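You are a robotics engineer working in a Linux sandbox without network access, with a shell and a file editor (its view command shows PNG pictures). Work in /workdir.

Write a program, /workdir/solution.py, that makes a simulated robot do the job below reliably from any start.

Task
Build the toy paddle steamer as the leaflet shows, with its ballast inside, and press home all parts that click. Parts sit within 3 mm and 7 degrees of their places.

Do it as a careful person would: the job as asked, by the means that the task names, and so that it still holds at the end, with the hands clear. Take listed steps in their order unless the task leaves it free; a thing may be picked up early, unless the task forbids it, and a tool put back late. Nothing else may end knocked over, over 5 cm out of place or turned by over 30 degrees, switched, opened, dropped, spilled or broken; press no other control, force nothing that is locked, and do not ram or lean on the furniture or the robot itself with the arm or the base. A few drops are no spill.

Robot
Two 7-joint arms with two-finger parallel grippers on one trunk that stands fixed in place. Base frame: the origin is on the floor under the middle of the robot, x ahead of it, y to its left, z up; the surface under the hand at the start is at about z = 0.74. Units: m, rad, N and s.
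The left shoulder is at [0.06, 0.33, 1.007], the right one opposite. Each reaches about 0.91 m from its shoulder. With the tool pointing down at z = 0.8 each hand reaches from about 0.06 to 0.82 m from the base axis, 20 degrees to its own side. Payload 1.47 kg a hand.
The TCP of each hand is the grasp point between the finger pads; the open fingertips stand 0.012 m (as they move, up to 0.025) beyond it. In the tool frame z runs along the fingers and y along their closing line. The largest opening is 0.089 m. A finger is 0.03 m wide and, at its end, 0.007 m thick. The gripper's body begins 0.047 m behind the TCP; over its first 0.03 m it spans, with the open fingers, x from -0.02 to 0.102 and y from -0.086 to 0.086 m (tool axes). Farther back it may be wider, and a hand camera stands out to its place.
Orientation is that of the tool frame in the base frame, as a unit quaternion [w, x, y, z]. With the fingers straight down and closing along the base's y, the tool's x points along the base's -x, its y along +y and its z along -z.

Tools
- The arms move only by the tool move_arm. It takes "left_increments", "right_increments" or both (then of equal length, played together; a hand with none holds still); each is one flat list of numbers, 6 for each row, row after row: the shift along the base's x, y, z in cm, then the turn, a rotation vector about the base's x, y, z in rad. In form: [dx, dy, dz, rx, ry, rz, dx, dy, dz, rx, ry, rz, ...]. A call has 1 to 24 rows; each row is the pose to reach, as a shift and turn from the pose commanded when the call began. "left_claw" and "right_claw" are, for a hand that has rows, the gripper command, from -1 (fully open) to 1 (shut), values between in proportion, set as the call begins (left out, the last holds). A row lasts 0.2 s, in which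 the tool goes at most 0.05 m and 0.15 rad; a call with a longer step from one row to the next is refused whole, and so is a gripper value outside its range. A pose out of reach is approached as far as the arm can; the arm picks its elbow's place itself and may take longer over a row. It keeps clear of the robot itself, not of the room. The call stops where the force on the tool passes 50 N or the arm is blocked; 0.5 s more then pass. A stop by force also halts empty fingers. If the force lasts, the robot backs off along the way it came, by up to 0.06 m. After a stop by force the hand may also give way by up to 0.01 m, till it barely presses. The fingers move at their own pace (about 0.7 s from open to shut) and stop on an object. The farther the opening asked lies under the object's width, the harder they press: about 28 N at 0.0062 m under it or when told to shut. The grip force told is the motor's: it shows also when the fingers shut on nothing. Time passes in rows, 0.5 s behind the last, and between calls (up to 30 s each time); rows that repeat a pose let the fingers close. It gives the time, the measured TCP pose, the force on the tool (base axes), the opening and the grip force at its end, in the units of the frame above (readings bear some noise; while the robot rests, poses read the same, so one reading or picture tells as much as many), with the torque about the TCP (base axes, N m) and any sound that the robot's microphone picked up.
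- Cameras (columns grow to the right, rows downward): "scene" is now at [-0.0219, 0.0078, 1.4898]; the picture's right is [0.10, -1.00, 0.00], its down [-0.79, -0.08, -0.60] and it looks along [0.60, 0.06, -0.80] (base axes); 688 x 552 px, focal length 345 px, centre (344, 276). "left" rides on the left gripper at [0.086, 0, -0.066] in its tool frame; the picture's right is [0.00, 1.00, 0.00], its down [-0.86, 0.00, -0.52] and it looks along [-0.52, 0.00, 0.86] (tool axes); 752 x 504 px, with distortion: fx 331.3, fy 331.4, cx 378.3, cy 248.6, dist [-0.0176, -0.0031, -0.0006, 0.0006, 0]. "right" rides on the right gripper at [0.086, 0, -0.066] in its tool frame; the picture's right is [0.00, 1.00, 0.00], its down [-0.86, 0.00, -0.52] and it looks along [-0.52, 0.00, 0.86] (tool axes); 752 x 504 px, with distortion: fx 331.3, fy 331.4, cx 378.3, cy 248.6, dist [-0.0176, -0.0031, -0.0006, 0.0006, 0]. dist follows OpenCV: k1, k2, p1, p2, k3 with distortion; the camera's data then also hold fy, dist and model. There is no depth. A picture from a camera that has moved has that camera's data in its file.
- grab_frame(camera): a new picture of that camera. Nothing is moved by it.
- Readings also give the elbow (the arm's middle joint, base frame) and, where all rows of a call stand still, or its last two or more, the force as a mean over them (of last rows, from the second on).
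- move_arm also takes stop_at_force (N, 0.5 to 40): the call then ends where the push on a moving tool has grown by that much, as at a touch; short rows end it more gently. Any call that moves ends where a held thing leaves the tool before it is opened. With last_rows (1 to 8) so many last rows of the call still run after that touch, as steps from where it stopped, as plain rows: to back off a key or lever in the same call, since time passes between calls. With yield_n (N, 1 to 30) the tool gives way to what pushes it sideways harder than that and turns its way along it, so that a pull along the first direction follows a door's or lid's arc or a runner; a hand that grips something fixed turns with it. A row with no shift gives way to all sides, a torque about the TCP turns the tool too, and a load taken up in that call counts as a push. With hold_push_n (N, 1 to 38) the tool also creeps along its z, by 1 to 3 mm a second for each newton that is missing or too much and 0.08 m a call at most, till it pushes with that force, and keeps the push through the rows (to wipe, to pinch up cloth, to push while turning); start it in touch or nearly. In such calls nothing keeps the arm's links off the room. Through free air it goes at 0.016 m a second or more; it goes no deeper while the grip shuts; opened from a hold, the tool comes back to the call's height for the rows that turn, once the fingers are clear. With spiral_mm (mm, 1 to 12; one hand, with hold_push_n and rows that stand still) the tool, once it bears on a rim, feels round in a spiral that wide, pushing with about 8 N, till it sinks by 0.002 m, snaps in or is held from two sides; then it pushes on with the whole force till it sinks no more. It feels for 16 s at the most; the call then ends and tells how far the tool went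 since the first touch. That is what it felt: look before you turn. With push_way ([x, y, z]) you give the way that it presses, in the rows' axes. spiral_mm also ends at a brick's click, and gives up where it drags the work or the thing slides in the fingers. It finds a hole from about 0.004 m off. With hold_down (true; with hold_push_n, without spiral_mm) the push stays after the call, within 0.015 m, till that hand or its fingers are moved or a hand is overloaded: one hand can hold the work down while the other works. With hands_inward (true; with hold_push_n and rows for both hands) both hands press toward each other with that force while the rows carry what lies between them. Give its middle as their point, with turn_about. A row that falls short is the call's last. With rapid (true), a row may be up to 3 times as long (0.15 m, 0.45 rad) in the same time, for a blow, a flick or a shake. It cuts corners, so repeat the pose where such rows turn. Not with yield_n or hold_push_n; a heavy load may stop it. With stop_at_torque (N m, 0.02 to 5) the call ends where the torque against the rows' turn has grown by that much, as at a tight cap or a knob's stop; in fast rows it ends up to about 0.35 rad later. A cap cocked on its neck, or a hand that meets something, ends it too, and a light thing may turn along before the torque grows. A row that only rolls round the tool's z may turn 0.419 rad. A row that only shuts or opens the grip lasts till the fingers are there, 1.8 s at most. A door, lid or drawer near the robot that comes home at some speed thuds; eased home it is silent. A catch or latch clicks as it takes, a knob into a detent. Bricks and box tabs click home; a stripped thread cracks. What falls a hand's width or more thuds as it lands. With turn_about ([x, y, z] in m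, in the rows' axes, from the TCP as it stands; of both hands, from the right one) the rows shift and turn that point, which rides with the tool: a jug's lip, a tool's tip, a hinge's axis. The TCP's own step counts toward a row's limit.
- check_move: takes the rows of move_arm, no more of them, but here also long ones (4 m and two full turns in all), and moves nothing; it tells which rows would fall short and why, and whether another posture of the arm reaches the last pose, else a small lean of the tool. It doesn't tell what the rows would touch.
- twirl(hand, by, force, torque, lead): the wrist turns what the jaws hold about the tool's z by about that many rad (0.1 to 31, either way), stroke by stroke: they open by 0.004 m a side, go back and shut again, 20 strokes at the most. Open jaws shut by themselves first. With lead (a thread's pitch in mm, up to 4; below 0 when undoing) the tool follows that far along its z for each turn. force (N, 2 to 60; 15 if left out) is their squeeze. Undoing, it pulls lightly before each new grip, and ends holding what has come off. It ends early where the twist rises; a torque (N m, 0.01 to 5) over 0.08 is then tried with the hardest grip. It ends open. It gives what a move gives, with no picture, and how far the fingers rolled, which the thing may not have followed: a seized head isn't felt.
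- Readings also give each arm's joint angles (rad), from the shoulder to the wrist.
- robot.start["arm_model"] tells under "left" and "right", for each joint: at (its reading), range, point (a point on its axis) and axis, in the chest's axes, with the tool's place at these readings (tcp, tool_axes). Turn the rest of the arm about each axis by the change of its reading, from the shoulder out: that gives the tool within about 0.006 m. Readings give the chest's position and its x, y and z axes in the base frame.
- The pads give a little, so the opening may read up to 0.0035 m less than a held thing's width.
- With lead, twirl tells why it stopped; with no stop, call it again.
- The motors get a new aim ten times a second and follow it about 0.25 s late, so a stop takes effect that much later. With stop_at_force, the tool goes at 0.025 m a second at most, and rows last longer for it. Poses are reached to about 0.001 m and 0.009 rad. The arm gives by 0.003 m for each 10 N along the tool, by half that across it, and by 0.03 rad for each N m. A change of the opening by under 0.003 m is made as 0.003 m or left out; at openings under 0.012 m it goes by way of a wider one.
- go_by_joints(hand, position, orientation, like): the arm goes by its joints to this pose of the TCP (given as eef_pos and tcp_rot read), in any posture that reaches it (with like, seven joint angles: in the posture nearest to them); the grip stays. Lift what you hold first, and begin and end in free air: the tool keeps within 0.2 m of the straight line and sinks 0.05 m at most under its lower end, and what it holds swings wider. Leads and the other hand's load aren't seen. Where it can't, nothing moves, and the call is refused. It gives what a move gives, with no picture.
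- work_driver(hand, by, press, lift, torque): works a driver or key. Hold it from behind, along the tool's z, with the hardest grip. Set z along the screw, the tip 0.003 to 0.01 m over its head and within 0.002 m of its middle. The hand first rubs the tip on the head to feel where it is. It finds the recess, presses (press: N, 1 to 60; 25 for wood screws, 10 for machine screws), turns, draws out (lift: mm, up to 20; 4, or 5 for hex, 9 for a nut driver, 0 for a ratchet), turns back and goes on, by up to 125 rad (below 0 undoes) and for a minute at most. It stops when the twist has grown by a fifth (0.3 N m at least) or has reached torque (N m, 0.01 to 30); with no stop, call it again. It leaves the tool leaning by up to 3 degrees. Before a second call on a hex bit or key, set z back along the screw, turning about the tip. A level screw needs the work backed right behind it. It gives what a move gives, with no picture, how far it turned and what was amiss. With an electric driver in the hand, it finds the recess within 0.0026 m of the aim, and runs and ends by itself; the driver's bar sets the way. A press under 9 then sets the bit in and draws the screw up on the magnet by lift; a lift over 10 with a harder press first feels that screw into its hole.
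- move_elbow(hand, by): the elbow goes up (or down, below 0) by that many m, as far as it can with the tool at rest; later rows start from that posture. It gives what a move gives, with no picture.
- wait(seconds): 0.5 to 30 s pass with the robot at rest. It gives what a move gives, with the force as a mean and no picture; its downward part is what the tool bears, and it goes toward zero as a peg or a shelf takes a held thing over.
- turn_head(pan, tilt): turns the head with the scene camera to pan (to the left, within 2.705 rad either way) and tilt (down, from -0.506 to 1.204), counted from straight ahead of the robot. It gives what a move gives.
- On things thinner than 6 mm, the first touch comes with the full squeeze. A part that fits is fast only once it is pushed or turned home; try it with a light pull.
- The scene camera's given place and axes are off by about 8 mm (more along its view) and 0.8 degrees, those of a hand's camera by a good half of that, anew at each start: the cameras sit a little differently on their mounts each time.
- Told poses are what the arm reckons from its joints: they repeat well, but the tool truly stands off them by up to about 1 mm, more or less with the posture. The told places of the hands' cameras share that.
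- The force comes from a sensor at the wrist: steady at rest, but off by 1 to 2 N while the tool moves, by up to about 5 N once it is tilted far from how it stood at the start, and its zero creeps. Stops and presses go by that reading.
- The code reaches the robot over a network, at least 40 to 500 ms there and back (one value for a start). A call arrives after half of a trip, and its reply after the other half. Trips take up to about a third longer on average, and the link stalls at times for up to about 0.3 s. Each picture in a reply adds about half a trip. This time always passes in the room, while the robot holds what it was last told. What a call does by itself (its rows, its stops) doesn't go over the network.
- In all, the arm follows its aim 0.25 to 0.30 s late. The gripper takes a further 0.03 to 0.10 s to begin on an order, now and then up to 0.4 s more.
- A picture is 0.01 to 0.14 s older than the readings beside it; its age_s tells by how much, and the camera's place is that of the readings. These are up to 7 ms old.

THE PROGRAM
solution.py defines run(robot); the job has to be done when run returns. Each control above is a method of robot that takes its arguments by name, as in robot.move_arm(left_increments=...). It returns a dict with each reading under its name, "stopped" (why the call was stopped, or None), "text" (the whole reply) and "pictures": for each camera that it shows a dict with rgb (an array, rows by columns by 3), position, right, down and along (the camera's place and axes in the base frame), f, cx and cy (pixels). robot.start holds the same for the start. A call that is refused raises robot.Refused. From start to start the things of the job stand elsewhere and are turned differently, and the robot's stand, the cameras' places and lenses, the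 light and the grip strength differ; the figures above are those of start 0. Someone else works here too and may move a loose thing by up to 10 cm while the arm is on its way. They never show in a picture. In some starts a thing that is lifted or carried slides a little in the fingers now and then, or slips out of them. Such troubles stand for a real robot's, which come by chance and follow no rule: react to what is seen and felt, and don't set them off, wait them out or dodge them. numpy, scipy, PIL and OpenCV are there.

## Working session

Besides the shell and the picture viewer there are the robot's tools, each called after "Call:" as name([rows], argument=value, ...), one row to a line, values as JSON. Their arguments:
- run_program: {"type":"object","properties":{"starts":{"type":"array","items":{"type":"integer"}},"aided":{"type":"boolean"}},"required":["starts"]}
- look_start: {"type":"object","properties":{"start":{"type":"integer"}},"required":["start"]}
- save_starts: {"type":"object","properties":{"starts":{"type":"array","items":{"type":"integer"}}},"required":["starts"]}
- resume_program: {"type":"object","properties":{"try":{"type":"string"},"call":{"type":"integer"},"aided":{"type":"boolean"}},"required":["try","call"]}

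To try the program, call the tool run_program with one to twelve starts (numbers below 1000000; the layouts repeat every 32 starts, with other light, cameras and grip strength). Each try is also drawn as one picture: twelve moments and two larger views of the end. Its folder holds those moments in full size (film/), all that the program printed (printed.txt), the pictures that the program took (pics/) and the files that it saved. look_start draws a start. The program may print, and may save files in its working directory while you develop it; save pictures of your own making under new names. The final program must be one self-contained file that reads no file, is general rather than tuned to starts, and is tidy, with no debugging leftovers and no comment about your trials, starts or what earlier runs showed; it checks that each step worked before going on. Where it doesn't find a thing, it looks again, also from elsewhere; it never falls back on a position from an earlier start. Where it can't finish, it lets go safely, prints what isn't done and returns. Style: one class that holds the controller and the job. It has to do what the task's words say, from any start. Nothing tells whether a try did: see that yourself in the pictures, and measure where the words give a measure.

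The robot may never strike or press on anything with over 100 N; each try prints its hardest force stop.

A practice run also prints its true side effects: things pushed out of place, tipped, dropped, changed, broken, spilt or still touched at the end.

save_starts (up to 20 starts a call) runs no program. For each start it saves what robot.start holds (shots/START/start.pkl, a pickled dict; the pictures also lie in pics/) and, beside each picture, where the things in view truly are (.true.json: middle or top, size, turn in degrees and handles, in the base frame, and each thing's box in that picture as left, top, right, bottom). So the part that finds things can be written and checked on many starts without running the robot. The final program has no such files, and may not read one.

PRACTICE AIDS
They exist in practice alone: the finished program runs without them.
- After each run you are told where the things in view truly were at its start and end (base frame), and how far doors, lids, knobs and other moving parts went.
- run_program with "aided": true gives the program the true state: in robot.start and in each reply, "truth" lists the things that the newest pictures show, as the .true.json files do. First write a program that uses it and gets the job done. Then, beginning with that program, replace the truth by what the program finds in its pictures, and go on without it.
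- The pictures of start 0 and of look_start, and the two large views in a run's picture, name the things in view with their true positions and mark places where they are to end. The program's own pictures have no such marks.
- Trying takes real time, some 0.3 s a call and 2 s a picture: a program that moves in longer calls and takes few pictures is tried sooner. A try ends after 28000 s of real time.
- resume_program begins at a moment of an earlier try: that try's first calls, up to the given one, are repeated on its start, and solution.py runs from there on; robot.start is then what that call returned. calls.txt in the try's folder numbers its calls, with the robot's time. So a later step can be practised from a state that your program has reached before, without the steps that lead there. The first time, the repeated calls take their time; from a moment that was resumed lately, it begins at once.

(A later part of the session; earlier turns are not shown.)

```bash
cd /workdir; cat src/g_plans.py src/c_hand.py; cat dev/log.py dev/drop.py dev/x.py
```

```text
# ---------------------------------------------------------------- grips and plans

TIP_CLEARANCE, TAKING_GAP, TIGHT_GAP, LEAVING_GAP = 1.2, 7.0, 3.0, 2.5
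ALOFT = 200
STOP_COST = 1.5


def best_tips(face, tool, span, limits, asides):
    """Where the fingertips, span apart outside, cover the face best and keep over the limits; and how well."""
    across, closing, along = tool[:3, :3].T
    aside, depth = np.reshape(np.meshgrid(asides, np.arange(-6, 16.1, 0.25), indexing="ij"), (2, -1, 1))
    tips = face.mean(0) + aside * across + depth * along
    inside = np.minimum(15.5 - abs(face @ across - (tips @ across)[:, None]), (tips @ along)[:, None] - face @ along)
    hold = np.clip(inside / 4 - 0.2, 0, 1).mean(1) + 0.02 * np.minimum(inside, 8).mean(1) - 0.003 * abs(aside[:, 0])
    for up, level in limits:
        hold[tips @ up - 15.5 * abs(across @ up) - span / 2 * abs(closing @ up) < level + TIP_CLEARANCE] = 0
    return tips[hold.argmax()], hold.max()


@lru_cache(4)
def alone(kind, up, height):
    """A part by itself, this way up and so high over the table, and its terrain."""
    pose = shift(z=height) @ settled(kind, frame((600, 0, 0), Rotation.align_vectors([EZ], [up])[0].as_matrix()))
    return pose, terrain([new_thing(kind, pose)])


@cache
def grips(kind, start, end, tight=False):
    """The ways to hold a part from one rest to another or to its seat. Each has the tool's pose in the part's
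    frame, and the way from which the fingers come: from above, or square to the faces where these slant.
    For a tight spot the fingers open less and may stand off the middle of the faces."""
    ways, ups = [], [tipped(rest or UPRIGHT)[2, :3] for rest in (start, end)]
    lift = ALOFT if end == SEATED else fall(kind, end)
    for pair, angle, asides in product(KINDS[kind].pairs, range(-180, 180, 10), range(-22, 23, 2) if tight else [range(-20, 21)]):
        limits = [(up, (SHAPES[kind].corners @ up).min() - height) for up, height in zip(ups, (0, lift))]
        if end == SEATED or pair.floor > 0 or min(up[2] for up in ups) > 0.7:
            limits.append((EZ, pair.floor + pair.sunk * (end == SEATED)))
        tool = spin(pair.axis, rad(angle)) @ pair.square
        slant, rise = abs(ups[0] @ pair.axis), unit(ups[0] - (ups[0] @ pair.axis) * pair.axis)
        if max(tool[:3, 2] @ up for up in ups) > -0.1 or slant > 0.8 or abs(ups[1] @ pair.axis) > 0.2:
            continue
        gap = min(TIGHT_GAP if tight else TAKING_GAP, (FULL_OPENING - pair.width) / 2)
        tips, hold = best_tips(pair.points, tool, pair.width + 2 * gap + 14, limits, asides)
        cost = pair.penalty + 4 * (1.15 - hold) + 20 * max(0, 0.25 - hold) + 2 * slant
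        ends = [(alone(kind, tuple(rise.round(3)), ALOFT * (slant > 0.01)), gap),
                (alone(kind, tuple(ups[1].round(3)), lift), LEAVING_GAP)]
        for turn in (0, PI) if hold > 0.12 else ():
            grip = shift(*(tips - tool[:3, 2] * tip_depth(pair.width))) @ tool @ spin(EZ, turn)
            if all(crowding(pose @ grip, pair.width, room, ground)[0] < np.inf for (pose, ground), room in ends):
                ways.append(Record(tool=grip, rise=rise, width=pair.width, gap=gap, cost=cost))
    return ways


def station(rest, poses, cost=0.0):
    """Poses that a part may be brought to, with what it costs to go on from each."""
    return Record(rest=rest, poses=np.array(poses), cost=np.zeros(len(poses)) + cost)


def carries(kind, source, targets, ground, tight=False):
    """Each way to take a part on to one of the targets, with its whole cost from each of the source's poses."""
    for target in targets:
        poses, onward = target.poses[target.cost < np.inf], target.cost[target.cost < np.inf]
        for grip in grips(kind, source.rest, target.rest, tight) if len(poses) else ():
            for hand in SIDES:
                taking = grip.cost + awkwardness(hand, source.poses @ grip.tool, grip.width, grip.gap, ground)
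                if taking.min() < np.inf:
                    leaving = onward + awkwardness(hand, poses @ grip.tool, grip.width, LEAVING_GAP, ground)
                    yield Record(hand=hand, grip=grip, goal=poses[leaving.argmin()], rest=target.rest,
                                 costs=taking + leaving.min())


def easiest_carry(part, targets, ground, tight=False):
    rest = rest_of(part)
    source = station(rest, likenesses(part.kind, part.pose) if rest in KINDS[part.kind].rests else [part.pose])
    way = min(carries(part.kind, source, targets, ground, tight), key=lambda way: way.costs.min(), default=None)
    if way is None or way.costs.min() == np.inf:
        return None
    way.part, way.cost = part, way.costs.min()
    way.likeness = inv(part.pose) @ source.poses[way.costs.argmin()]
    return way


def turned_at(spots, kind, rest):
    """The part's poses at these spots, ROUND turns at each."""
    turns = np.array([spin(EZ, 2 * PI * k / ROUND) @ resting(kind, rest) for k in range(ROUND)])
    return np.array([shift(*spot) @ turns for spot in spots]).reshape(-1, 4, 4)


def free_places(kind, rest, room):
    """Some spots where the part can be set down, and for each turn there a cost for the want of room."""
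    spots = np.mgrid[380:740:45, -440:441:45, 0:1].reshape(3, -1).T
    clearance = np.array([under(room, placed(turned_at([spot], kind, rest), part_points(kind)), CELL).min(1) for spot in spots])
    chosen = []
    for i in np.argsort(norm(spots - (520, 0, 0), axis=1) / 20 - np.minimum(clearance.max(1), 45)):
        if len(chosen) < 12 and all(norm(spots[i] - spots[j]) > 60 for j in chosen):
            chosen.append(i)
    clearance = clearance[chosen].ravel()
    return spots[chosen], np.where(clearance > 10, np.maximum(0, 40 - clearance) / 40, np.inf)


def remoteness(hull_poses):
    """How far the boat's farther end is from the nearer shoulder."""
    ends = placed(hull_poses, np.array([(-140, 0, 0), (76, 0, 0)]))
    return np.min([norm((ends - shoulder(hand))[..., :2], axis=2) for hand in SIDES], 0).max(1)


def berths(hull, room):
    """Free places for the boat where both its ends are in easier reach."""
    place = station(UPRIGHT, turned_at(np.mgrid[440:700:20, -160:161:20, 0:1].reshape(3, -1).T, "hull", UPRIGHT))
    clearance = under(room, placed(place.poses, part_points("hull")[::3]), CELL).min(1)
    reach = remoteness(place.poses)
    place.cost = np.maximum(0, reach - 630) / 30 + np.maximum(0, 30 - clearance) / 20
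    place.cost += norm(place.poses - hull.pose, axis=(1, 2)) / 200 + (1 - place.poses[:, :3, 0] @ hull.pose[:3, 0]) / 4
    place.cost[(clearance < 10) | (reach > remoteness(hull.pose) - 30)] = np.inf
    return place


def stops(kind, rest, room, targets, ground):
    """The stations where a part may be set down to rest this way, on its way to the targets."""
    spots, cost = free_places(kind, rest, room)
    place = station(rest, turned_at(spots, kind, rest))
    onward = np.min([cost + np.inf] + [way.costs for way in carries(kind, place, targets, ground)], 0)
    alike = onward.reshape(len(spots), folds(kind, place.poses[0]), -1)
    place.cost = STOP_COST + cost + np.broadcast_to(alike.min(1, keepdims=True), alike.shape).ravel()
    leans = LEANS.get(kind, []) if rest == UPRIGHT else []
    return [place] + [station(lean, turned_at(spots, kind, lean), place.cost + 0.5) for lean in leans]


def plan_carry(part, seats, ground, room):
    """The first carry of the easiest way to a seat, which may lead by stops on the table for a new grip."""
    kind, seat, places = part.kind, station(SEATED, seats), []
    rests = [rest for rest in KINDS[kind].rests if rest != OVERTURNED or rest == rest_of(part)]
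    rests = [rest for rest in rests if not in_holder(kind, tipped(rest))]
    rests = rests[:1] if rest_of(part) == UPRIGHT else rests
    least = min(grip.cost for grip in grips(kind, UPRIGHT, SEATED))
    for count in range(1, 5):
        way = easiest_carry(part, places + [seat] * (not part.perched), ground)
        if way and (count == 4 or way.cost < (count + 1 + part.perched) * (least + STOP_COST)):
            return way
        if count == 4:
            return easiest_carry(part, [place for place in places if place.rest == rest_of(part)] or places, ground, True)
        places = [place for rest in rests for place in stops(kind, rest, room, [seat] + places, ground)]


def plan_drag(part, ground, room):
    """Where shut fingertips can bear on a part, and the move that brings it farthest from other things and into reach."""
    moves = 28 * circle(16)
    clearance = np.minimum(under(room, placed([shift(*move) @ part.pose for move in moves], part_points(part.kind)), CELL), 20)
    move = moves[np.argmax(clearance.mean(1) + clearance.min(1) - 0.1 * norm(middle_of(part) + moves - (520, 0, TABLE), axis=1))]
    heights, ways = height_map([part]), []
    for hand in SIDES:
        poses = []
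        for lead, lean, roll in product((0, 0.15, 0.3), (0, 0.3, 0.6, 0.8, 0.95), np.arange(-6, 7) * PI / 12):
            pose = tool_pose((0, 0, 0), heading(middle_of(part) - shoulder(hand)), lean, roll)
            tips = apply(pose, finger_points(0))
            pose = shift(*(middle_of(part) + lead * move - tips[tips[:, 2] < tips[:, 2].min() + 1].mean(0))) @ pose
            poses.append(shift(z=-headroom(heights, placed(pose, finger_points(0)))[0]) @ pose)
        costs = sum(awkwardness(hand, shift(*share * move) @ np.array(poses), 0, 0, ground) for share in (0, 0.5, 1))
        costs += norm(np.array(poses)[:, :2, 3] - middle_of(part)[:2], axis=1) / 4
        ways.append(Record(hand=hand, pose=poses[costs.argmin()], move=move, cost=costs.min()))
    return min((way for way in ways if way.cost < np.inf), key=lambda way: way.cost, default=None)


# ---------------------------------------------------------------- the gripper, in its tool frame

FULL_OPENING = 89.0
CAMERA_PLACE, CAMERA_WAY = np.array([86.0, 0, -66]), np.array([-0.5175, 0, 0.8556])


def tip_depth(opening):
    """How far the fingertips stand beyond the TCP; the fingers swing on links."""
    return np.sqrt(55 ** 2 - (opening / 2 - 9) ** 2) - 29.9


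def box(x, y, z):
    return [np.array([(a, b, c) for a in x for b in y for c in z], float)]


def finger_pieces(opening):
    y, z = opening / 2, tip_depth(opening)
    knuckle = [(y + 2, z - 40), (y + 16, z - 40), (y + 33, z - 59), (y + 2, z - 75)]
    link = [(y + 25, z - 58), (y + 51 - 0.22 * y, z - 60 - 0.3 * y), (y + 51 - 0.22 * y, z - 85), (y + 2, z - 85)]
    finger = box((-15.5, 15.5), (y, y + 7), (z - 41, z)) + box((-9, 9), (y + 7, y + 13), (z - 41, z - 10))
    finger += [np.array([(x, *point) for x in (-half, half) for point in section])
               for half, section in ((15, knuckle), (7, link))]
    return finger + moved(spin(EZ, PI), finger)


def body_pieces():
    palm = np.r_[box((-27, 27), (-52, 52), (-47,))[0], box((-39, 39), (-52, 52), (-160,))[0]]
    stalk = np.r_[box((30,), (-6, 6), (-130, -114))[0], box((82,), (-6, 6), (-98, -84))[0]]
    camera = np.array([(x, y, z) for y in (-16, 16) for x, z in ((70, -74), (95, -59), (110, -85), (88, -102))])
    return [palm, stalk, camera] + box((-59, -30), (-19, 19), (-122, -80)) + box((-42, 42), (-58, 58), (-300, -160))


# ---- development harness
import pickle, time, traceback
np.set_printoptions(suppress=True, linewidth=220, precision=1)
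LOG = open("log.txt", "w", buffering=1); T0 = time.time()
def log(*a): print(*a, file=LOG)
_print = print
def print(*a, file=None): _print(*a, file=LOG); file or _print(*a)
DEG = np.array([1, 1, 1, 57.3, 57.3, 57.3])
def draw(v, things, f=2):
    im = cv2.resize(np.clip(v.image, 0, 255).astype(np.uint8)[:, :, ::-1], None, fx=f, fy=f, interpolation=cv2.INTER_CUBIC)
    for t in things:
        if len(t.shape.core) == 0: continue
        X, _, _ = visible_edges(Record(**{**vars(v), "screens": [s for s in v.screens if s is not t]}), t, things)
        for u in (project(v, X) + .5) * f - .5 if len(X) else []:
            cv2.circle(im, (int(u[0] * 16), int(u[1] * 16)), 12, (255, 0, 0) if t.kind in ("cabin", "deck", "mast", "ballast", "wheel", "lamp") else (255, 255, 255), -1, cv2.LINE_AA, 4)
    return im[::-1, ::-1]
PENDING = []
def flush(S, tag):
    for v in PENDING:
        things = S.things(v.held) + v.screens[1:]
        name = f"v{v.call:04d}_{tag.replace(' ', '_')}"
        cv2.imwrite(name + ".jpg", draw(v, things), [cv2.IMWRITE_JPEG_QUALITY, 85])
        pic = dict(v.picture); pic["rgb"] = cv2.imencode(".png", pic["rgb"])[1]
        pickle.dump(dict(picture=pic, errors=S.errors[v.hand], tool=v.tool, opening=v.opening, hand=v.hand, things=[(t.kind, t.pose) for t in things], boat=list(S.boat), held=v.in_tool), open(name + ".pkl", "wb"))
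    PENDING.clear()
def save_state(S):
    pickle.dump({k: v for k, v in vars(S).items() if k not in ("robot", "reply")}, open(f"state{S.robot.n:04d}.pkl", "wb"))
class Spy:
    def __init__(s, robot): s.r, s.n, s.start, s.Refused, s.S = robot, 0, robot.start, robot.Refused, None
    def __getattr__(s, name):
        def call(**a):
            s.n += 1
            try: r = getattr(s.r, name)(**a)
            except Exception as e: log(f"      [{s.n}] {name} REFUSED {str(e)[:300]}"); raise
            if name == "grab_frame": s.picture = r["pictures"][a["camera"]]; s.truth = r.get("truth")
            why = r.get("stopped") or ("now the measured" in r["text"] and r["text"].strip().split("\n")[-1])
            if "as much as was asked" in str(why): why = None
            if why or r.get("heard"): log(f"      [{s.n}] {'spiral' if 'spiral_mm' in a else name}", str(why or "").replace("; the commanded pose is now the measured one", "")[:230], r.get("heard") or "")
            return r
        return call
def wrap_method(name, before=None, after=None, tag=None):
    f = getattr(Shipwright, name)
    def g(S, *a, **k):
        m = before(S, *a, **k) if before else None
        try: r = f(S, *a, **k)
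        except Exception:
            if tag: flush(S, "ERR_" + name)
            raise
        if after: after(S, m, r, *a, **k)
        if tag: flush(S, tag(S, *a, **k))
        return r
    setattr(Shipwright, name, g)
def seen(S, m, v, hand):
    v.picture, v.opening, v.call, v.held, v.in_tool = S.robot.picture, S.opening[hand], S.robot.n, S.held and S.held.part, S.held and (S.held.part.kind, S.held.in_tool, S.held.grip.width); PENDING.append(v)
wrap_method("look", after=seen)
def stock(S, *a):
    log("  things", " ".join(f"{t.kind}:{getattr(t, 'score', 0):.2f}" for t in S.loose), "missing", S.missing(), "hull", S.boat["hull"].pose[:2, 3], round(np.degrees(heading(S.boat["hull"].pose[:3, 0]))), "reach", remoteness(S.boat["hull"].pose))
wrap_method("take_stock", after=lambda S, *a: (log("errors", *[e * (1, 1, 1, 1e3, 1e3, 1e3, 1e3, 1, 1, 1e3) for e in S.errors.values()]), stock(S)), tag=lambda S: "survey")
wrap_method("recover", after=stock, tag=lambda S: "recover")
wrap_method("advance", before=lambda S, c: save_state(S))
def tilt(P): return round(float(np.degrees(np.arccos(np.clip(-P[2, 2], -1, 1)))))
def joints(S, h): return np.array(S.reply[h + "_joint angles"])[2:]
def pre_pick(S, w):
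    log(f"== [{S.robot.n}] {w.part.kind} -> {w.step.name if w.rest == SEATED else w.rest} {w.hand} cost {w.cost:.1f} w{w.grip.width}{" TIGHT" * (w.grip.gap == TIGHT_GAP)} tilt {tilt(w.part.pose @ w.likeness @ w.grip.tool)}/{tilt(w.goal @ w.grip.tool)} at {middle_of(w.part)[:2].round()} clock {S.reply['clock']} real {time.time() - T0:.0f}")
    return w.part.pose
wrap_method("pick", pre_pick, lambda S, P, r, w: log("  picked" if r else "  TURNED", offset(w.part.pose, P)[[0, 1, 5]] * (1, 1, 57), f"score {getattr(w.part, 'score', 0):.2f} open {S.opening[w.hand] - w.grip.width:.1f}", joints(S, w.hand)), lambda S, w: "pick_" + w.part.kind)
_best_fit = best_fit
def best_fit(kind, pose, views, others, guesses):
    F = [(_best_fit(kind, pose, views, others, [g]), g[3]) for g in guesses]
    best_fit.last = (pose, F)
    return max(F, key=lambda e: e[0].score - e[1])[0]
def fits_text():
    P, F = best_fit.last
    a = max((e for e in F if e[1] == 0), key=lambda e: e[0].score)[0]; b = max((e for e in F if e[1] > 0), key=lambda e: e[0].score - e[1])[0]
    return offset(a.pose, P) * DEG, f"{a.score:.2f} other {b.score:.2f}", offset(b.pose, P) * DEG
def held_log(S, P, r, views):
    o = offset(S.held.in_tool, P) * DEG
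    log("  held" if norm(o[:3]) < 2 and norm(o[3:]) < 3 else "  HELD", *fits_text())
wrap_method("fit_held", lambda S, v: S.held.in_tool, held_log)
wrap_method("fit_boat", lambda S, v, c: S.boat["hull"].pose, lambda S, P, r, v, c: log("  boat", offset(S.boat["hull"].pose, P) * DEG, r and round(r, 2)))
def sighted(S, m, r, step, b): S.target = r
wrap_method("sight", after=sighted, tag=lambda S, step, b: "sight_" + step.name)
wrap_method("set_down", after=lambda S, *a: setattr(S, "target", None), before=lambda S, *a: setattr(S, "target", None), tag=lambda S, *a: "down")
def slid(S, m, r, hand, target, *a, **k):
    if "stop_at_force" in k and S.held and (k["stop_at_force"] != 6 or not r):
        ref = S.target if getattr(S, "target", None) is not None else target
        log(f"  [{S.robot.n}] F{k['stop_at_force']} {'free' if r else 'stop'}", offset(S.tool[hand], ref) * DEG, "f", np.array(S.reply[hand + "_force"]), f"open {S.opening[hand] - S.held.grip.width:.1f}", joints(S, hand) if k["stop_at_force"] < 5 else "")
wrap_method("slide", after=slid)
wrap_method("sits", after=lambda S, m, r, step, v: log("  sits" if r else "  NOT SITTING", step.name, len(v), *fits_text()), tag=lambda S, step, v: "sits_" + step.name)
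def examined(S, n, r, kind, point, least):
    t = S.loose[-1] if len(S.loose) > n else None
    log(f"  examine {kind} at", point.round(), t and f"found {t.score:.2f} at {middle_of(t).round()} rest {rest_of(t)} perched {t.perched}")
wrap_method("examine", lambda S, *a: len(S.loose), examined, tag=lambda S, kind, p, least: "examine_" + kind)
wrap_method("recognise", after=lambda S, *a: log("  recognised; adrift", S.adrift, "missing", S.missing()), tag=lambda S, v: "recognise")
def pushed(S, m, r, hand, target, *a, **k):
    if not r and not S.touched: log(f"      [{S.robot.n}] astray {hand}", offset(S.tool[hand], target[-1]) * DEG, S.joints[hand])
    if getattr(S, "pushing", None) is not None: S.pushing.append((S.force[hand].round(0), round(float(S.tool[hand][2, 3] - S.low), 1)))
wrap_method("follow", after=pushed)
def pre_push(S, hand, force, lowest): S.pushing, S.low = [], lowest + (2 if S.held else 4)
def post_push(S, m, r, hand, force, lowest):
    P, S.pushing = S.pushing, None
    log(f"  push {'grip' if S.held else 'TIPS'}", "CLICK" if S.clicked else "none", " ".join(f"{f[2]:.0f}/{norm(f[:2]):.0f}@{z}" for f, z in P))
wrap_method("push", pre_push, post_push)
wrap_method("refit", lambda S, p, v: p.pose, lambda S, P, r, p, v: (setattr(p, "score", r or 0), norm((p.pose - P)[:3, 3]) > 5 and log("  refit moved", p.kind, offset(p.pose, P) * DEG, round(r, 2))))
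wrap_method("unwind", before=lambda S, hand: log(f"      [{S.robot.n}] UNWIND {hand}", S.joints[hand]))
wrap_method("draw_out", after=lambda S, m, r, h, u: log(f"      [{S.robot.n}] draw_out free={r} unloaded {u:.1f} now", S.force[S.held.hand]))
wrap_method("drag", before=lambda S, p: log(f"== [{S.robot.n}] DRAG {p.kind} at {middle_of(p).round()}"))
wrap_method("press", before=lambda S, step: log(f"== [{S.robot.n}] press {step.name}"), tag=lambda S, step: "press_" + step.name)
def run(robot):
    S = Shipwright(Spy(robot))
    try: S.build()
    except Exception: log(traceback.format_exc())
    flush(S, "last"); log("end", S.robot.n, S.reply["clock"], round(time.time() - T0), "done", len(S.boat), "fast", len(S.fast))

# ---- practice: odd rests (starts 64-79, 128-143) and drops (96-111, 160-175)
import os, re
START = int((re.findall(r"start(\d+)", os.getcwd()) or [0])[-1]); RNG = np.random.default_rng(START)
log("cwd", os.getcwd(), START)
ODD = [{"ballast": [ON_SIDE], "cabin": [LYING, ON_SIDE], "band": [LYING], "roof": [(110, 0)], "mast": [LYING]},
       {"sun deck": [(110, 0)], "funnel": [OVERTURNED], "wheelhouse": [LYING, OVERTURNED], "ring": [(110, 0)], "lamp": [LYING]},
       {"cabin": [LYING, OVERTURNED], "wheelhouse": [ON_SIDE], "roof": [(110, 0)], "barrel": [OVERTURNED], "ring": [(110, 0)], "mast": [LYING]}][START % 3]
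if START // 32 in (2, 4):
    _advance = Shipwright.advance
    def advance(S, choices):
        kind = choices[0].kind
        parts = [p for p in S.loose if p.kind == kind]
        if kind in ODD and parts:
            S.fetch_boat()
            part, done = parts[0], False
            for rest in ODD.pop(kind):
                others = S.things(part); ground, room = terrain(others, S.table), room_left(S.table, others)
                old = LEANS.get(kind, []); LEANS[kind] = old + [rest] * (rest == (110, 0))
                spots, cost = free_places(kind, rest, room)
                way = easiest_carry(part, [station(rest, turned_at(spots, kind, rest), cost + RNG.uniform(0, 2, len(cost)))], ground)
                LEANS[kind] = old
                log("#### harness", kind, rest, bool(way))
                if way:
                    way.step = choices[0]
                    if S.pick(way): S.set_down(way.goal, way.rest); done = True
            if done: S.venture = None; S.give_up_on(part, "HARNESS odd " + kind)
        return _advance(S, choices)
    Shipwright.advance = advance
if START // 32 in (3, 5):
    _pass_over, DROPPED = Shipwright.pass_over, Counter()
    def pass_over(S, hand, target):
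        held = S.held
        if held and held.part.kind != "hull" and DROPPED[held.part.kind] < 2 and RNG.random() < (0.06 if hasattr(held, "moved") else 0.3):
            DROPPED[held.part.kind] += 1
            path = route(hand, S.aim[hand], target); k = int(len(path) * RNG.uniform(0.1, 1))
            points = placed(path[k], S.bulk(hand))
            _pass_over(S, hand, shift(z=max(0, 16 - headroom(np.maximum(S.ground().coarse, TABLE + 16), points)[0])) @ path[k])
            log("#### harness drops", held.part.kind, apply(S.tool[hand] @ held.in_tool, held.part.shape.middle))
            S.grip(hand, held.grip.width + 6); S.grip(hand, 0); S.grip(hand, 0)
        if held: held.moved = True
        return _pass_over(S, hand, target)
    Shipwright.pass_over = pass_over
if START // 32 in (8, 9):
    _advance2, BESIDE = Shipwright.advance, {"funnel", "band", "wheelhouse", "roof", "ring", "barrel", "mast", "lamp"}
    def advance(S, choices):
        kind = choices[0].kind
        parts = [p for p in S.loose if p.kind == kind]
        if kind in BESIDE and parts:
            BESIDE.discard(kind)
            part, hull = parts[0], S.boat["hull"]
            rest = LYING if kind in ("funnel", "barrel", "mast") or kind in ("lamp", "band") and RNG.random() < 0.5 else UPRIGHT
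            others = S.things(part); ground, room = terrain(others, S.table), room_left(S.table, others)
            spots = np.array([apply(hull.pose, np.array([x, y, 0.0])) * (1, 1, 0) for x in range(-90, 50, 15) for y in (-100, 100)])
            poses = turned_at(spots, kind, rest)
            cost = np.repeat(RNG.uniform(0, 3, len(spots)), ROUND) + RNG.uniform(0, 1, len(poses))
            cost[np.repeat(under(room, spots[None], CELL)[0] < 50, ROUND)] = np.inf
            way = easiest_carry(part, [station(rest, poses, cost)], ground)
            log("#### harness beside", kind, rest, bool(way))
            if way:
                way.step = choices[0]
                if S.pick(way):
                    S.set_down(way.goal, way.rest)
                    local = apply(inv(hull.pose), apply(part.pose, part.shape.corners)); side = np.sign(local[0, 1])
                    inward, gap, span = -side * hull.pose[:3, 1], (side * local[:, 1]).min() - 40, np.ptp(local[:, 1])
                    start = apply(hull.pose, np.array([apply(inv(hull.pose), middle_of(part))[0], side * (40 + gap + span + 12), 0.0]))
                    best = []
                    for hand, lean, roll in product(SIDES, (0.45, 0.6), (PI / 2, -PI / 2)):
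                        pose = tool_pose((0, 0, 0), heading(inward), lean, roll); tips = apply(pose, finger_points(0))
                        pose = shift(*(start + 3 * EZ - tips[tips[:, 2] < tips[:, 2].min() + 1].mean(0))) @ pose
                        end = shift(*inward * (gap + 9)) @ pose
                        best.append((awkwardness(hand, np.array([pose, end]), 0, 0, ground).sum(), hand, pose, end))
                    cost, hand, pose, end = min(best, key=lambda e: e[0])
                    log("#### harness sweeps", cost, gap)
                    if cost < np.inf:
                        S.rest_both(); S.grip(hand, 0); S.travel(hand, shift(z=30) @ pose); S.slide(hand, pose, 4)
                        S.slide(hand, end, 1.5, stop_at_force=5); S.slide(hand, shift(*-inward * 8) @ S.aim[hand], 4); S.slide(hand, shift(z=50) @ S.aim[hand], 8)
                    S.venture = None; S.give_up_on(part, "HARNESS beside " + kind)
        return _advance2(S, choices)
    Shipwright.advance = advance
# usage: x.py run state 'code' -> solution.py that loads the state and runs the code verbosely
import sys,pickle,glob,base64,zlib
run,call,code=sys.argv[1:4]
blob=base64.b64encode(zlib.compress(open(f'/workdir/runs/{run}/state{int(call):04d}.pkl','rb').read())).decode()
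src=''.join(open(f).read() for f in sorted(glob.glob('/workdir/src/*.py')))+open('/workdir/dev/log.py').read()
src+=f'''
import base64, zlib
def run(robot):
    S = Shipwright(Spy(robot)); S.robot.n = {int(call)}
    state = pickle.loads(zlib.decompress(base64.b64decode({blob!r})))
    vars(S).update({{k: v for k, v in state.items() if k not in ("tool", "opening", "force", "joints")}})
    def verbose():
        f = S.follow
        def g(hand, poses, *a, **k):
            r = f(hand, poses, *a, **k); log("   ", S.robot.n, hand, len(poses), r, S.tool[hand][:3, 3].round(1), offset(S.tool[hand], poses[-1]) * DEG, S.force[hand], S.joints[hand], round(S.opening[hand], 1)); return r
        S.follow = g
    try: exec({code!r}, {{**globals(), **locals()}})
    except Exception: log(traceback.format_exc())
    flush(S, "last")
'''
open('/workdir/solution.py','w').write(src)
```

```bash
cd /workdir; ls runs | tail -15; grep -n "" runs/034_start264/log.txt | sed -n '/barrel/,$p' | head -80; sed -n '685,700p' runs/034_start264/calls.txt | cut -c1-260
```

```text
031_start33
031_start34
031_start37
031_start42
031_start44
031_start98
032_start108
033_start108
034_start256
034_start257
034_start259
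034_start261
034_start263
034_start264
035_start264
3:  things deck:0.82 sun deck:0.77 wheel:0.72 cabin:0.88 wheelhouse:0.83 roof:0.84 ring:0.94 lamp:0.78 funnel:0.79 funnel:0.76 mast:0.71 ballast:0.82 band:0.87 band:0.84 barrel:0.81 barrel:0.65 missing {} hull [610.9 -67.5] -177 reach [741.7]
4:== [46] hull -> (0, 0) left cost 1.9 w80 tilt 10/10 at [635. -66.] clock 128.3 real 278
5:  boat [-0.3  0.1  0.1  0.  -0.1 -0. ] 0.98
6:  picked [-0.3  0.1 -0. ] score 0.94 open 0.1 [ 0.3  1.4 -0.4  0.8  0.9]
7:  held [ 1.   0.5 -0.2  0.   0.1 -0.2] 0.89 other 0.89 [ 1.1  0.5 -0.2  0.   0.  -0.2]
8:  [59] F3 stop [ 0.6 -0.4  3.6 -0.  -0.  -0.4] f [-0.1  0.3 -0.2] open 0.1 [ 0.6  1.6 -0.5  0.7 -0.2]
9:== [61] ballast -> ballast left cost 2.4 w50 tilt 0/0 at [626. 118.] clock 187.7 real 316
10:  picked [-0.6 -0.2 -0.1] score 0.93 open 0.0 [ 0.3  1.6 -0.3  0.9 -1.2]
11:  held [ 0.5  0.5  0.3 -0.1 -0.7  0.1] 0.74 other 0.79 [-0.2  0.2  1.1 -0.1 -0.9  0.1]
12:  boat [ 1.1  0.3  0.2 -0.   0.  -0.2] 0.82
13:  [80] F4 stop [ 0.2  0.6  0.6 -0.1 -0.1 -0.3] f [ 0.5 -0.2  0.1] open 0.0 [-0.1  1.4  0.   0.9  1.1]
14:  push grip none 4/1@0.5 7/1@0.5 0/1@0.6
15:  boat [-0.1 -0.1 -0.2  0.   0.1 -0.1] 0.88
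16:  sits ballast 1 [-0.2 -0.1  0.  -0.1 -0.  -0.1] 0.80 other 0.91 [-0.4 -0.  -0.7  2.  -3.3 -0.6]
17:== [86] wheel -> paddle wheel right cost 1.4 w27.6 tilt 10/10 at [447. 220.] clock 228.6 real 354
18:  picked [0.9 0.2 0. ] score 0.78 open -0.4 [ 0.5  1.4 -0.6  0.9  0.9]
19:  held [ 0.   0.8 -0.3  0.1  0.1  0.1] 0.76 other 0.78 [ 0.2  0.8 -0.5  0.1  0.1  0.1]
20:  boat [ 0.5 -0.1  0.2  0.  -0.   0. ] 0.89
21:  [105] F4 free [ 0.2  0.2  1.1 -0.1  0.  -0.1] f [0.  0.4 0.4] open -0.4 [ 0.5  1.7 -0.4  0.7  0. ]
22:  boat [ 0.3  0.1  0.2  0.  -0.  -0. ] 0.9
23:  sits paddle wheel 1 [-0.2  0.4  0.1 -9.8 -5.5  0. ] 0.89 other 0.49 [ 1.2  3.6  8.5 -1.3 -1.5  0.1]
24:== [108] deck -> main deck left cost 6.2 w40 tilt 20/20 at [804. 375.] clock 268.2 real 388
25:  picked [-0.4 -0.4 -0. ] score 0.85 open -0.1 [ 0.   1.2 -0.1  0.6  0.1]
26:  held [ 0.7  0.4  0.3  0.1  0.1 -0. ] 0.89 other 0.89 [ 0.6  0.4  0.4  0.1  0.1 -0. ]
27:  boat [-1.2 -0.2 -0.  -0.  -0.   0. ] 0.87
28:  [126] F4 stop [ 0.6 -0.1  1.7 -0.2 -0.1 -0. ] f [0.3 0.4 0.2] open -0.1 [ 0.5  1.8 -0.2  0.4 -0.4]
29:  push grip none 4/2@1.5 9/3@1.5 13/4@1.4 19/5@1.3 21/3@1.2 23/3@1.2 26/4@1.0 0/0@1.3
30:== [136] press main deck
31:  boat [ 1.4 -0.8  1.1  0.   0.  -0. ] 0.85
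32:  sits main deck 1 [-0.   0.1  0.3  0.  -0.1  0. ] 0.89 other 0.88 [-0.   0.1  0.4  0.  -0.2  0. ]
33:      [149] move_arm  snap
34:      [150] move_arm stopped in row 4 (left hand): the held thing left the tool 
35:      [150] astray left [ 0.5  1.2  1.4  0.2 -0.3  0.1] [ 0.3  0.8  0.4  1.4 -0.3  1.  -0.3]
36:  push TIPS CLICK 4/1@-0.3 10/4@-0.4 14/4@-0.7 18/3@-0.7 21/4@-0.8 26/4@-0.9 30/4@-1.0 33/5@-2.3 2/1@-0.9 3/1@-0.9
37:== [152] cabin -> long cabin left cost 2.2 w47.2 tilt 20/20 at [631. 325.] clock 330.9 real 444
38:  picked [-0.6  0.   0.1] score 0.99 open -0.5 [ 0.2  1.8  0.3  0.8 -1.9]
39:  held [ 0.3  0.5 -0.4  0.1 -0.  -0.1] 0.91 other 0.90 [ 0.3  0.5 -0.4  0.1  0.  -0.1]
40:  boat [ 0.7 -0.7 -1.   0.1 -0.   0.1] 0.84
41:  [169] F4 stop [ 0.5  0.1  1.9 -0.1 -0.1 -0. ] f [-0.1  0.2  0.3] open -0.5 [ 0.2  1.7  0.1  0.5 -0.6]
42:      [177] move_arm  snap
43:  push grip CLICK 4/1@1.8 8/2@1.7 12/4@1.6 17/4@1.5 20/6@1.0 22/2@0.7 24/3@0.5 24/3@-0.1 1/0@0.1
44:== [180] sun deck -> sun deck left cost 2.3 w54 tilt 0/0 at [543. 503.] clock 375.0 real 485
45:  picked [-0.4  0.9 -0.1] score 0.62 open -0.4 [-0.3  2.1  0.2  0.7  1.3]
46:  held [ 0.6  0.4  0.1  0.1  0.1 -0. ] 0.75 other 0.72 [ 0.6  0.3  0.2  0.1  0.1 -0. ]
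47:  boat [ 0.6 -0.1  0.1 -0.   0.   0.1] 0.74
48:  [197] F4 stop [ 0.4  0.2  1.4 -0.2  0.   0. ] f [ 0.1 -0.1  0.3] open -0.4 [ 0.3  1.1 -0.3  1.1 -0.3]
49:  push grip none 4/1@1.3 9/3@1.2 13/3@1.1 17/4@1.1 20/2@0.9 24/5@0.6 23/1@0.5 26/4@0.3 3/0@1.1
50:== [208] press sun deck
51:  boat [ 0.4 -0.4  0.1 -0.2 -0.   0.1] 0.74
52:  sits sun deck 1 [ 0.1 -0.1  0.5  0.1  0.  -0.2] 0.77 other 0.81 [ 0.3 -0.2  1.   0.2 -0.3 -0.3]
53:      [222] move_arm  snap
54:      [223] move_arm stopped in row 4 (left hand): the held thing left the tool 
55:      [223] astray left [ 0.5  0.7  0.7 -0.2 -0.4  0.1] [ 0.4  0.9  0.3  1.2 -0.3  1.1 -0.3]
56:  push TIPS CLICK 4/1@0.1 8/1@-0.0 12/3@-0.1 17/3@-0.1 20/3@-0.2 25/4@-0.5 28/2@-0.6 31/5@-1.1 1/1@-0.4 2/1@-0.5
57:#### harness beside funnel (90, 0) True
58:== [225] funnel -> (90, 0) left cost 0.9 w21.1 tilt 10/10 at [750. 147.] clock 441.8 real 551
59:Setback: the funnel is not where it was.
60:  boat [ 1.4 -0.8 -0.3  0.1 -0.1  0.4] 0.88
61:  recognised; adrift False missing {'funnel': 1}
62:  examine funnel at [787. 218. 750.] found 0.87 at [786. 218. 750.] rest (90, 0) perched False
63:  things wheelhouse:0.00 roof:0.87 ring:0.00 lamp:0.00 funnel:0.00 mast:0.00 band:0.00 band:0.00 barrel:0.00 barrel:0.00 funnel:0.87 missing {} hull [593. -22.] 120 reach [632.1]
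64:== [246] funnel -> (90, 0) right cost 4.8 w21.1 tilt 0/0 at [ 548. -413.] clock 488.4 real 605
65:  picked [0.1 0.4 0.3] score 0.85 open -0.4 [ 0.1  2.1 -0.   0.7 -0.4]
66:  held [-0.8  0.7 -0.6  0.  -0.   0. ] 0.84 other 0.81 [-0.3  0.7 -1.1  0.   0.1  0. ]
67:  [260] F3 stop [ 0.2 -0.4  3.2 -0.2 -0.  -0.1] f [0.1 0.4 0.3] open -0.4 [ 0.4  2.  -0.3  0.7 -1.1]
68:== [262] funnel -> aft funnel right cost 3.1 w21.1 tilt 10/80 at [515. -80.] clock 537.8 real 654
69:  picked [ 2.9 -0.3 -0.1] score 0.94 open -0.7 [0.4 2.1 0.  0.6 1.7]
70:  HELD [-1.3  0.7 -0.8  0.   0.3  0.1] 0.59 other 0.96 [-1.   0.8 -3.6  0.  -3.3 -0.1]
71:  boat [ 0.5  0.2 -0.4 -0.1  0.1 -0.3] 0.8
72:  [280] F4 stop [ 0.1  0.   1.9 -0.1 -0.  -0.2] f [-0.1  0.1  1. ] open -1.0 [ 1.2  1.3  0.1  1.2 -1.9]
73:      [282] move_arm  snap
74:  push grip CLICK 6/1@1.5 9/1@0.3 3/1@0.5
75:== [285] funnel -> (90, 0) left cost 7.7 w46 tilt 20/20 at [786. 218.] clock 594.0 real 709
76:      [292] astray left [ 1.4 -0.2  2.5 -0.1 -0.2 -0.3] [ 0.1  0.9  0.1  1.3 -0.3  0.6  0.5]
77:  picked [ 0.1 -0.1  0.4] score 0.96 open 0.1 [ 0.1  1.3 -0.3  0.6  0.5]
78:  HELD [ 0.4  0.5  0.4  0.   0.1 -0. ] 0.58 other 0.92 [-1.3  0.6  2.1  0.  -0.  -0. ]
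79:  [301] F3 free [ 0.4 -0.   0.7 -0.  -0.1 -0.2] f [-0.8  0.1  0.7] open 0.1 [ 0.6  1.6 -0.3  0.6 -0.7]
80:== [303] funnel -> fore funnel left cost 4.0 w21.1 tilt 20/70 at [695. 145.] clock 632.2 real 746
81:  picked [ 1.6 -0.4  0.1] score 0.80 open -0.4 [ 0.1  1.6 -0.5  0.7  1.3]
82:  held [-0.2  0.1 -0.1 -0.1  0.1  0.2] 0.74 other 0.74 [-0.2  0.1 -0.1 -0.1  0.2  0.2]
685 1377.2 s move_arm
686 1382.1 s move_arm
687 1382.2 s grab_frame
688 1383.1 s move_arm
689 1385.3 s move_arm
690 1386.5 s move_arm
691 1388.1 s move_arm
692 1391.3 s move_arm
693 1392.3 s move_arm
694 1394.3 s move_arm
695 1399.2 s move_arm
696 1400.8 s move_arm
697 1405.4 s move_arm
698 1405.4 s grab_frame
699 1408.8 s move_arm
700 1408.9 s grab_frame
```

```bash
cd /workdir; grep -h -B3 -A1 "slipped out" runs/0[23]*/log.txt | grep -v "^--" | cut -c1-220 | tail -120
```

```text
== [568] barrel -> (90, 0) right cost 5.8 w18 tilt 0/0 at [ 540. -480.] clock 1275.5 real 1622
  picked [-0.8 -0.4  0.4] score 0.68 open 0.0 [-0.1  2.1  0.1  0.7 -0.3]
      [577] move_arm stopped in row 19 (right hand): the held thing left the tool 
Setback: the barrel has slipped out of the fingers.
  boat [-0.9 -0.5 -0.7 -0.3  0.1  0.1] 0.76
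== [98] deck -> main deck left cost 5.1 w40 tilt 10/10 at [779. 456.] clock 254.4 real 501
  picked [0.3 0.3 0.1] score 0.93 open 0.1 [0.  0.7 0.1 1.2 2. ]
      [107] move_arm stopped in row 12 (left hand): the held thing left the tool 
Setback: the deck has slipped out of the fingers.
  boat [ 0.1  0.1 -0.3  0.1  0.   0.1] 0.78
== [78] wheel -> paddle wheel left cost 1.3 w27.6 tilt 20/25 at [525. 359.] clock 231.4 real 472
  picked [-0.4 -0.1 -0. ] score 0.82 open -0.3 [0.  1.9 0.1 1.2 0.3]
#### harness drops wheel [531.8 330.7 795.2]
Setback: the wheel has slipped out of the fingers.
  boat [ 0.1  0.9  0.7 -0.  -0.1 -0. ] 0.81
== [121] wheel -> paddle wheel left cost 1.4 w27.6 tilt 20/25 at [515. 325.] clock 334.8 real 559
  picked [ 1.3  1.3 -0.2] score 0.79 open -0.1 [ 0.2  2.2 -0.5  0.8 -1. ]
#### harness drops wheel [524.5 306.  797.1]
Setback: the wheel has slipped out of the fingers.
  boat [-0.1 -0.2 -0.3 -0.   0.  -0. ] 0.84
== [169] deck -> main deck left cost 3.2 w40 tilt 0/0 at [752. 210.] clock 445.4 real 634
  picked [ 0.2  0.6 -0.2] score 0.84 open 0.0 [ 0.3  1.  -0.3  1.2 -1.4]
#### harness drops deck [662.5 151.3 804.9]
Setback: the deck has slipped out of the fingers.
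  boat [ 0.  -0.1 -0.3  0.2 -0.1 -0.2] 0.78
== [198] deck -> main deck left cost 2.6 w40 tilt 0/0 at [679. 164.] clock 517.0 real 678
  picked [-0.4  0.7 -0. ] score 0.81 open 0.0 [ 0.3  1.5 -0.2  0.9 -0.8]
#### harness drops deck [663.2 154.2 821.9]
Setback: the deck has slipped out of the fingers.
  boat [-0.6  0.1 -0.2 -0.   0.  -0. ] 0.77
== [252] cabin -> long cabin left cost 1.5 w47.2 tilt 20/20 at [582. 529.] clock 635.7 real 761
  picked [-0.2  0.9 -0.1] score 0.94 open 0.1 [ 0.   1.8 -0.4  0.9 -1. ]
#### harness drops cabin [567.7 349.6 795.8]
Setback: the cabin has slipped out of the fingers.
  boat [ 1.5 -0.5  1.   0.  -0.  -0.1] 0.77
  held [-0.2  0.6 -0.1  0.1  0.2  0.1] 0.75 other 0.73 [-0.3  0.7 -0.   0.1  0.1  0.1]
  boat [ 0.2  1.   0.2  0.1  0.1 -0.1] 0.82
#### harness drops sun deck [612.4 150.2 837.8]
Setback: the sun deck has slipped out of the fingers.
  boat [ 0.3 -0.5 -0.2 -0.1 -0.1  0. ] 0.8
== [340] sun deck -> (-70, 0) left cost 8.4 w54 tilt 35/70 at [705. 189.] clock 838.7 real 918
  picked [ 1.   0.1 -0. ] score 0.91 open 0.0 [0.2 1.7 0.8 0.5 1.5]
#### harness drops sun deck [686.3 252.7 806.2]
Setback: the sun deck has slipped out of the fingers.
  boat [ 0.   0.3  0.2  0.1 -0.  -0.1] 0.82
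      [222] astray left [-0.7  1.3 -1.4 -0.  -0.5 -0.1] [-0.  -0.1 -0.3  2.  -0.   1.3  0. ]
  picked [0.2 0.  0.1] score 0.94 open -0.4 [0.2 2.2 0.2 0.6 1.4]
#### harness drops funnel [538.5 -76.3 803.8]
Setback: the funnel has slipped out of the fingers.
  boat [ 1.1 -0.5 -0.5  0.  -0.2  0.3] 0.76
== [260] funnel -> aft funnel left cost 3.3 w21.1 tilt 20/70 at [678. -45.] clock 553.2 real 736
  picked [-0.4  0.7 -0. ] score 0.81 open -0.7 [ 0.4  1.2 -0.   0.8 -0.9]
#### harness drops funnel [570.   30.9 860.9]
Setback: the funnel has slipped out of the fingers.
  boat [-0.4  0.2  0.2 -0.1  0.1 -0. ] 0.79
  things deck:0.85 sun deck:0.72 wheel:0.77 cabin:0.82 wheelhouse:0.90 roof:0.85 ring:0.75 lamp:0.87 funnel:0.81 funnel:0.72 mast:0.72 ballast:0.81 band:0.85 band:0.62 barrel:0.78 barrel:0.76 missing {} hull [602.7  98.1
== [47] ballast -> ballast left cost 2.4 w50 tilt 0/0 at [471. 232.] clock 132.6 real 477
      [57] move_arm stopped in row 5 (left hand): the held thing left the tool 
Setback: the ballast has slipped out of the fingers.
  boat [-0.3 -0.1 -0.5  0.1 -0.  -0.1] 0.92
== [300] band -> fore band right cost 1.1 w23.6 tilt 0/0 at [ 620. -337.] clock 635.9 real 960
  picked [ 0.3  0.7 -0. ] score 0.83 open -1.0 [ 0.1  1.9 -0.   0.7  0. ]
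      [309] move_arm stopped in row 7 (right hand): the held thing left the tool 
Setback: the band has slipped out of the fingers.
  boat [-0.2 -0.5  0.3 -0.1  0.1  0.2] 0.81
== [73] wheel -> paddle wheel left cost 1.3 w27.6 tilt 20/25 at [525. 359.] clock 221.1 real 539
  picked [-0.3 -0.3 -0.1] score 0.82 open -0.1 [0.  1.9 0.1 1.2 0.3]
#### harness drops wheel [531.3 331.3 794.7]
Setback: the wheel has slipped out of the fingers.
  boat [ 0.1  0.3  0.7  0.1 -0.  -0.1] 0.83
  held [-0.4  0.1 -0.1 -0.1 -0.3  0.1] 0.74 other 0.74 [-0.5  0.2  0.  -0.1 -0.3  0.1]
  boat [ 0.1 -0.6 -0.2  0.   0.1  0. ] 0.78
#### harness drops wheel [545.7 254.3 814.3]
Setback: the wheel has slipped out of the fingers.
  boat [-0.1  0.4  0.1  0.1 -0.   0.2] 0.87
  held [-0.1  0.6  0.   0.  -0.1  0. ] 0.70 other 0.66 [-0.3  0.8  0.3 -0.  -0.2 -0.1]
  boat [-0.   0.9 -0.5  0.  -0.  -0.1] 0.9
#### harness drops deck [636.1 112.9 809. ]
Setback: the deck has slipped out of the fingers.
  boat [0. 0. 0. 0. 0. 0.] 0.38
  held [-0.5  0.7 -0.2  0.1 -0.1  0.1] 0.87 other 0.87 [-0.5  0.7 -0.2  0.1 -0.1  0.1]
  boat [-0.4 -0.2  0.6  0.1 -0.1 -0.3] 0.79
#### harness drops cabin [608.9 151.8 821.9]
Setback: the cabin has slipped out of the fingers.
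  boat [ 2.5  2.1  0.5 -0.1  0.  -0.2] 0.76
== [262] cabin -> (90, 0) left cost 9.5 w47.2 tilt 40/50 at [693. 188.] clock 665.9 real 905
  picked [-0.5  0.6  0.1] score 1.00 open -0.5 [ 0.6  1.9  0.9  0.1 -1.6]
#### harness drops cabin [587.4 104.9 853.4]
Setback: the cabin has slipped out of the fingers.
  boat [-0.2 -0.   0.2 -0.   0.   0. ] 0.79
== [352] funnel -> aft funnel left cost 3.9 w21.1 tilt 20/70 at [783.  56.] clock 880.7 real 1084
  picked [-0.   0.3 -0. ] score 0.76 open -0.3 [ 0.4  0.9 -0.2  0.8 -0.5]
#### harness drops funnel [617.6 172.6 853.6]
Setback: the funnel has slipped out of the fingers.
  boat [ 0.2 -0.1  0.5 -0.1 -0.   0.2] 0.77
  boat [-0.  -0.4 -0.1 -0.  -0.  -0.2] 0.82
#### harness drops band [597.8 163.6 882.2]
      [451] move_arm  thud
Setback: the band has slipped out of the fingers.
      [453] move_arm  thud
== [584] band -> fore band left cost 1.3 w23.6 tilt 0/0 at [413. 134.] clock 1496.1 real 1610
  picked [-0.5 -0.5  0. ] score 0.85 open -0.1 [ 0.4  2.5 -0.1  0.5  0.1]
#### harness drops band [444.2 134.6 790.5]
Setback: the band has slipped out of the fingers.
  boat [ 0.1 -0.6  0.6 -0.2  0.1  0.1] 0.79
== [444] band -> fore band right cost 1.4 w23.6 tilt 0/0 at [ 424. -485.] clock 1108.3 real 1235
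  picked [-1.6  0.2  0. ] score 0.82 open -0.8 [-0.1  2.5  0.   0.5  0.1]
      [454] move_arm stopped in row 9 (right hand): the held thing left the tool 
Setback: the band has slipped out of the fingers.
  boat [ 2.4 -0.1 -1.9 -0.1 -0.   2.8] 0.64
== [59] ballast -> ballast left cost 2.2 w50 tilt 0/0 at [474. -75.] clock 187.2 real 349
  picked [-0.   0.2 -0.2] score 0.90 open 0.2 [ 0.5  1.8 -0.4  0.8  0.5]
      [69] move_arm stopped in row 8 (left hand): the held thing left the tool 
Setback: the ballast has slipped out of the fingers.
  boat [ 0.3  0.1 -0.3 -0.   0.1 -0. ] 0.89
#### harness beside barrel (90, 0) True
== [682] barrel -> (90, 0) left cost 0.8 w18 tilt 0/0 at [412. -94.] clock 1369.1 real 1433
  picked [-1.2 -0.4  0.1] score 0.89 open 0.0 [ 0.5  1.9 -0.4  0.8 -0.1]
Setback: the barrel has slipped out of the fingers.
  boat [ 0.5 -0.   0.3 -0.2  0.1 -0.3] 0.83
```

```bash
cd /workdir; ls runs/035_start264 runs/035_start264/pics 2>/dev/null | head -30; cat runs/035_start264/log.txt | head -30; cat runs/035_start264/printed.txt | head -40; cat solution.py; grep -n -A12 "\[682\]" runs/034_start264/log.txt | cut -c1-200; grep -n '"barrel"' src/b_parts.py
```

```text
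runs/035_start264:
calls.txt
film
film.png
pics
printed.txt
solution.py

runs/035_start264/pics:
747_left.json
747_left.png
0.0027 [0.5425, -0.1197, 0.8992] 24.3 None
def run(robot):
    print(robot.start["left_opening"], robot.start["left_eef_pos"], robot.start["left_gripper_force"], robot.start["stopped"])
    robot.grab_frame(camera="left")
186:== [682] barrel -> (90, 0) left cost 0.8 w18 tilt 0/0 at [412. -94.] clock 1369.1 real 1433
187-  picked [-1.2 -0.4  0.1] score 0.89 open 0.0 [ 0.5  1.9 -0.4  0.8 -0.1]
188-Setback: the barrel has slipped out of the fingers.
189-  boat [ 0.5 -0.   0.3 -0.2  0.1 -0.3] 0.83
190-  recognised; adrift False missing {'barrel': 1}
191-  examine barrel at [641. -95. 856.] None
192-  examine barrel at [623. -62. 808.] None
193-  examine barrel at [ 620. -132.  748.] None
194-      [732] move_arm  thud, thud
195-      [733] move_arm  thud, thud, thud, thud
196-  boat [-0.4 -0.3 -0.1  0.1  0.   0.1] 0.79
197-  recognised; adrift False missing {'barrel': 1}
198-  examine barrel at [627. -68. 856.] None
76:    "barrel": barrel_pieces(),
90:MARKS = {"barrel": [(spin(EX, PI), 6 * circle(12))], "wheelhouse": portholes([0], 36, 26),
98:LEANS = {"barrel": [(20, 0)], "band": [(20, 0)], "lamp": [(20, 0)], "ring": [(70, 0)], "roof": [(70, 0)],
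148:    "barrel": kind_of_part(2, "brown", ROUND, [LYING, UPRIGHT, OVERTURNED], faces(EY, 18, (0, 0), (2, 20), 0),cat: runs/035_start264/log.txt: No such file or directory
```

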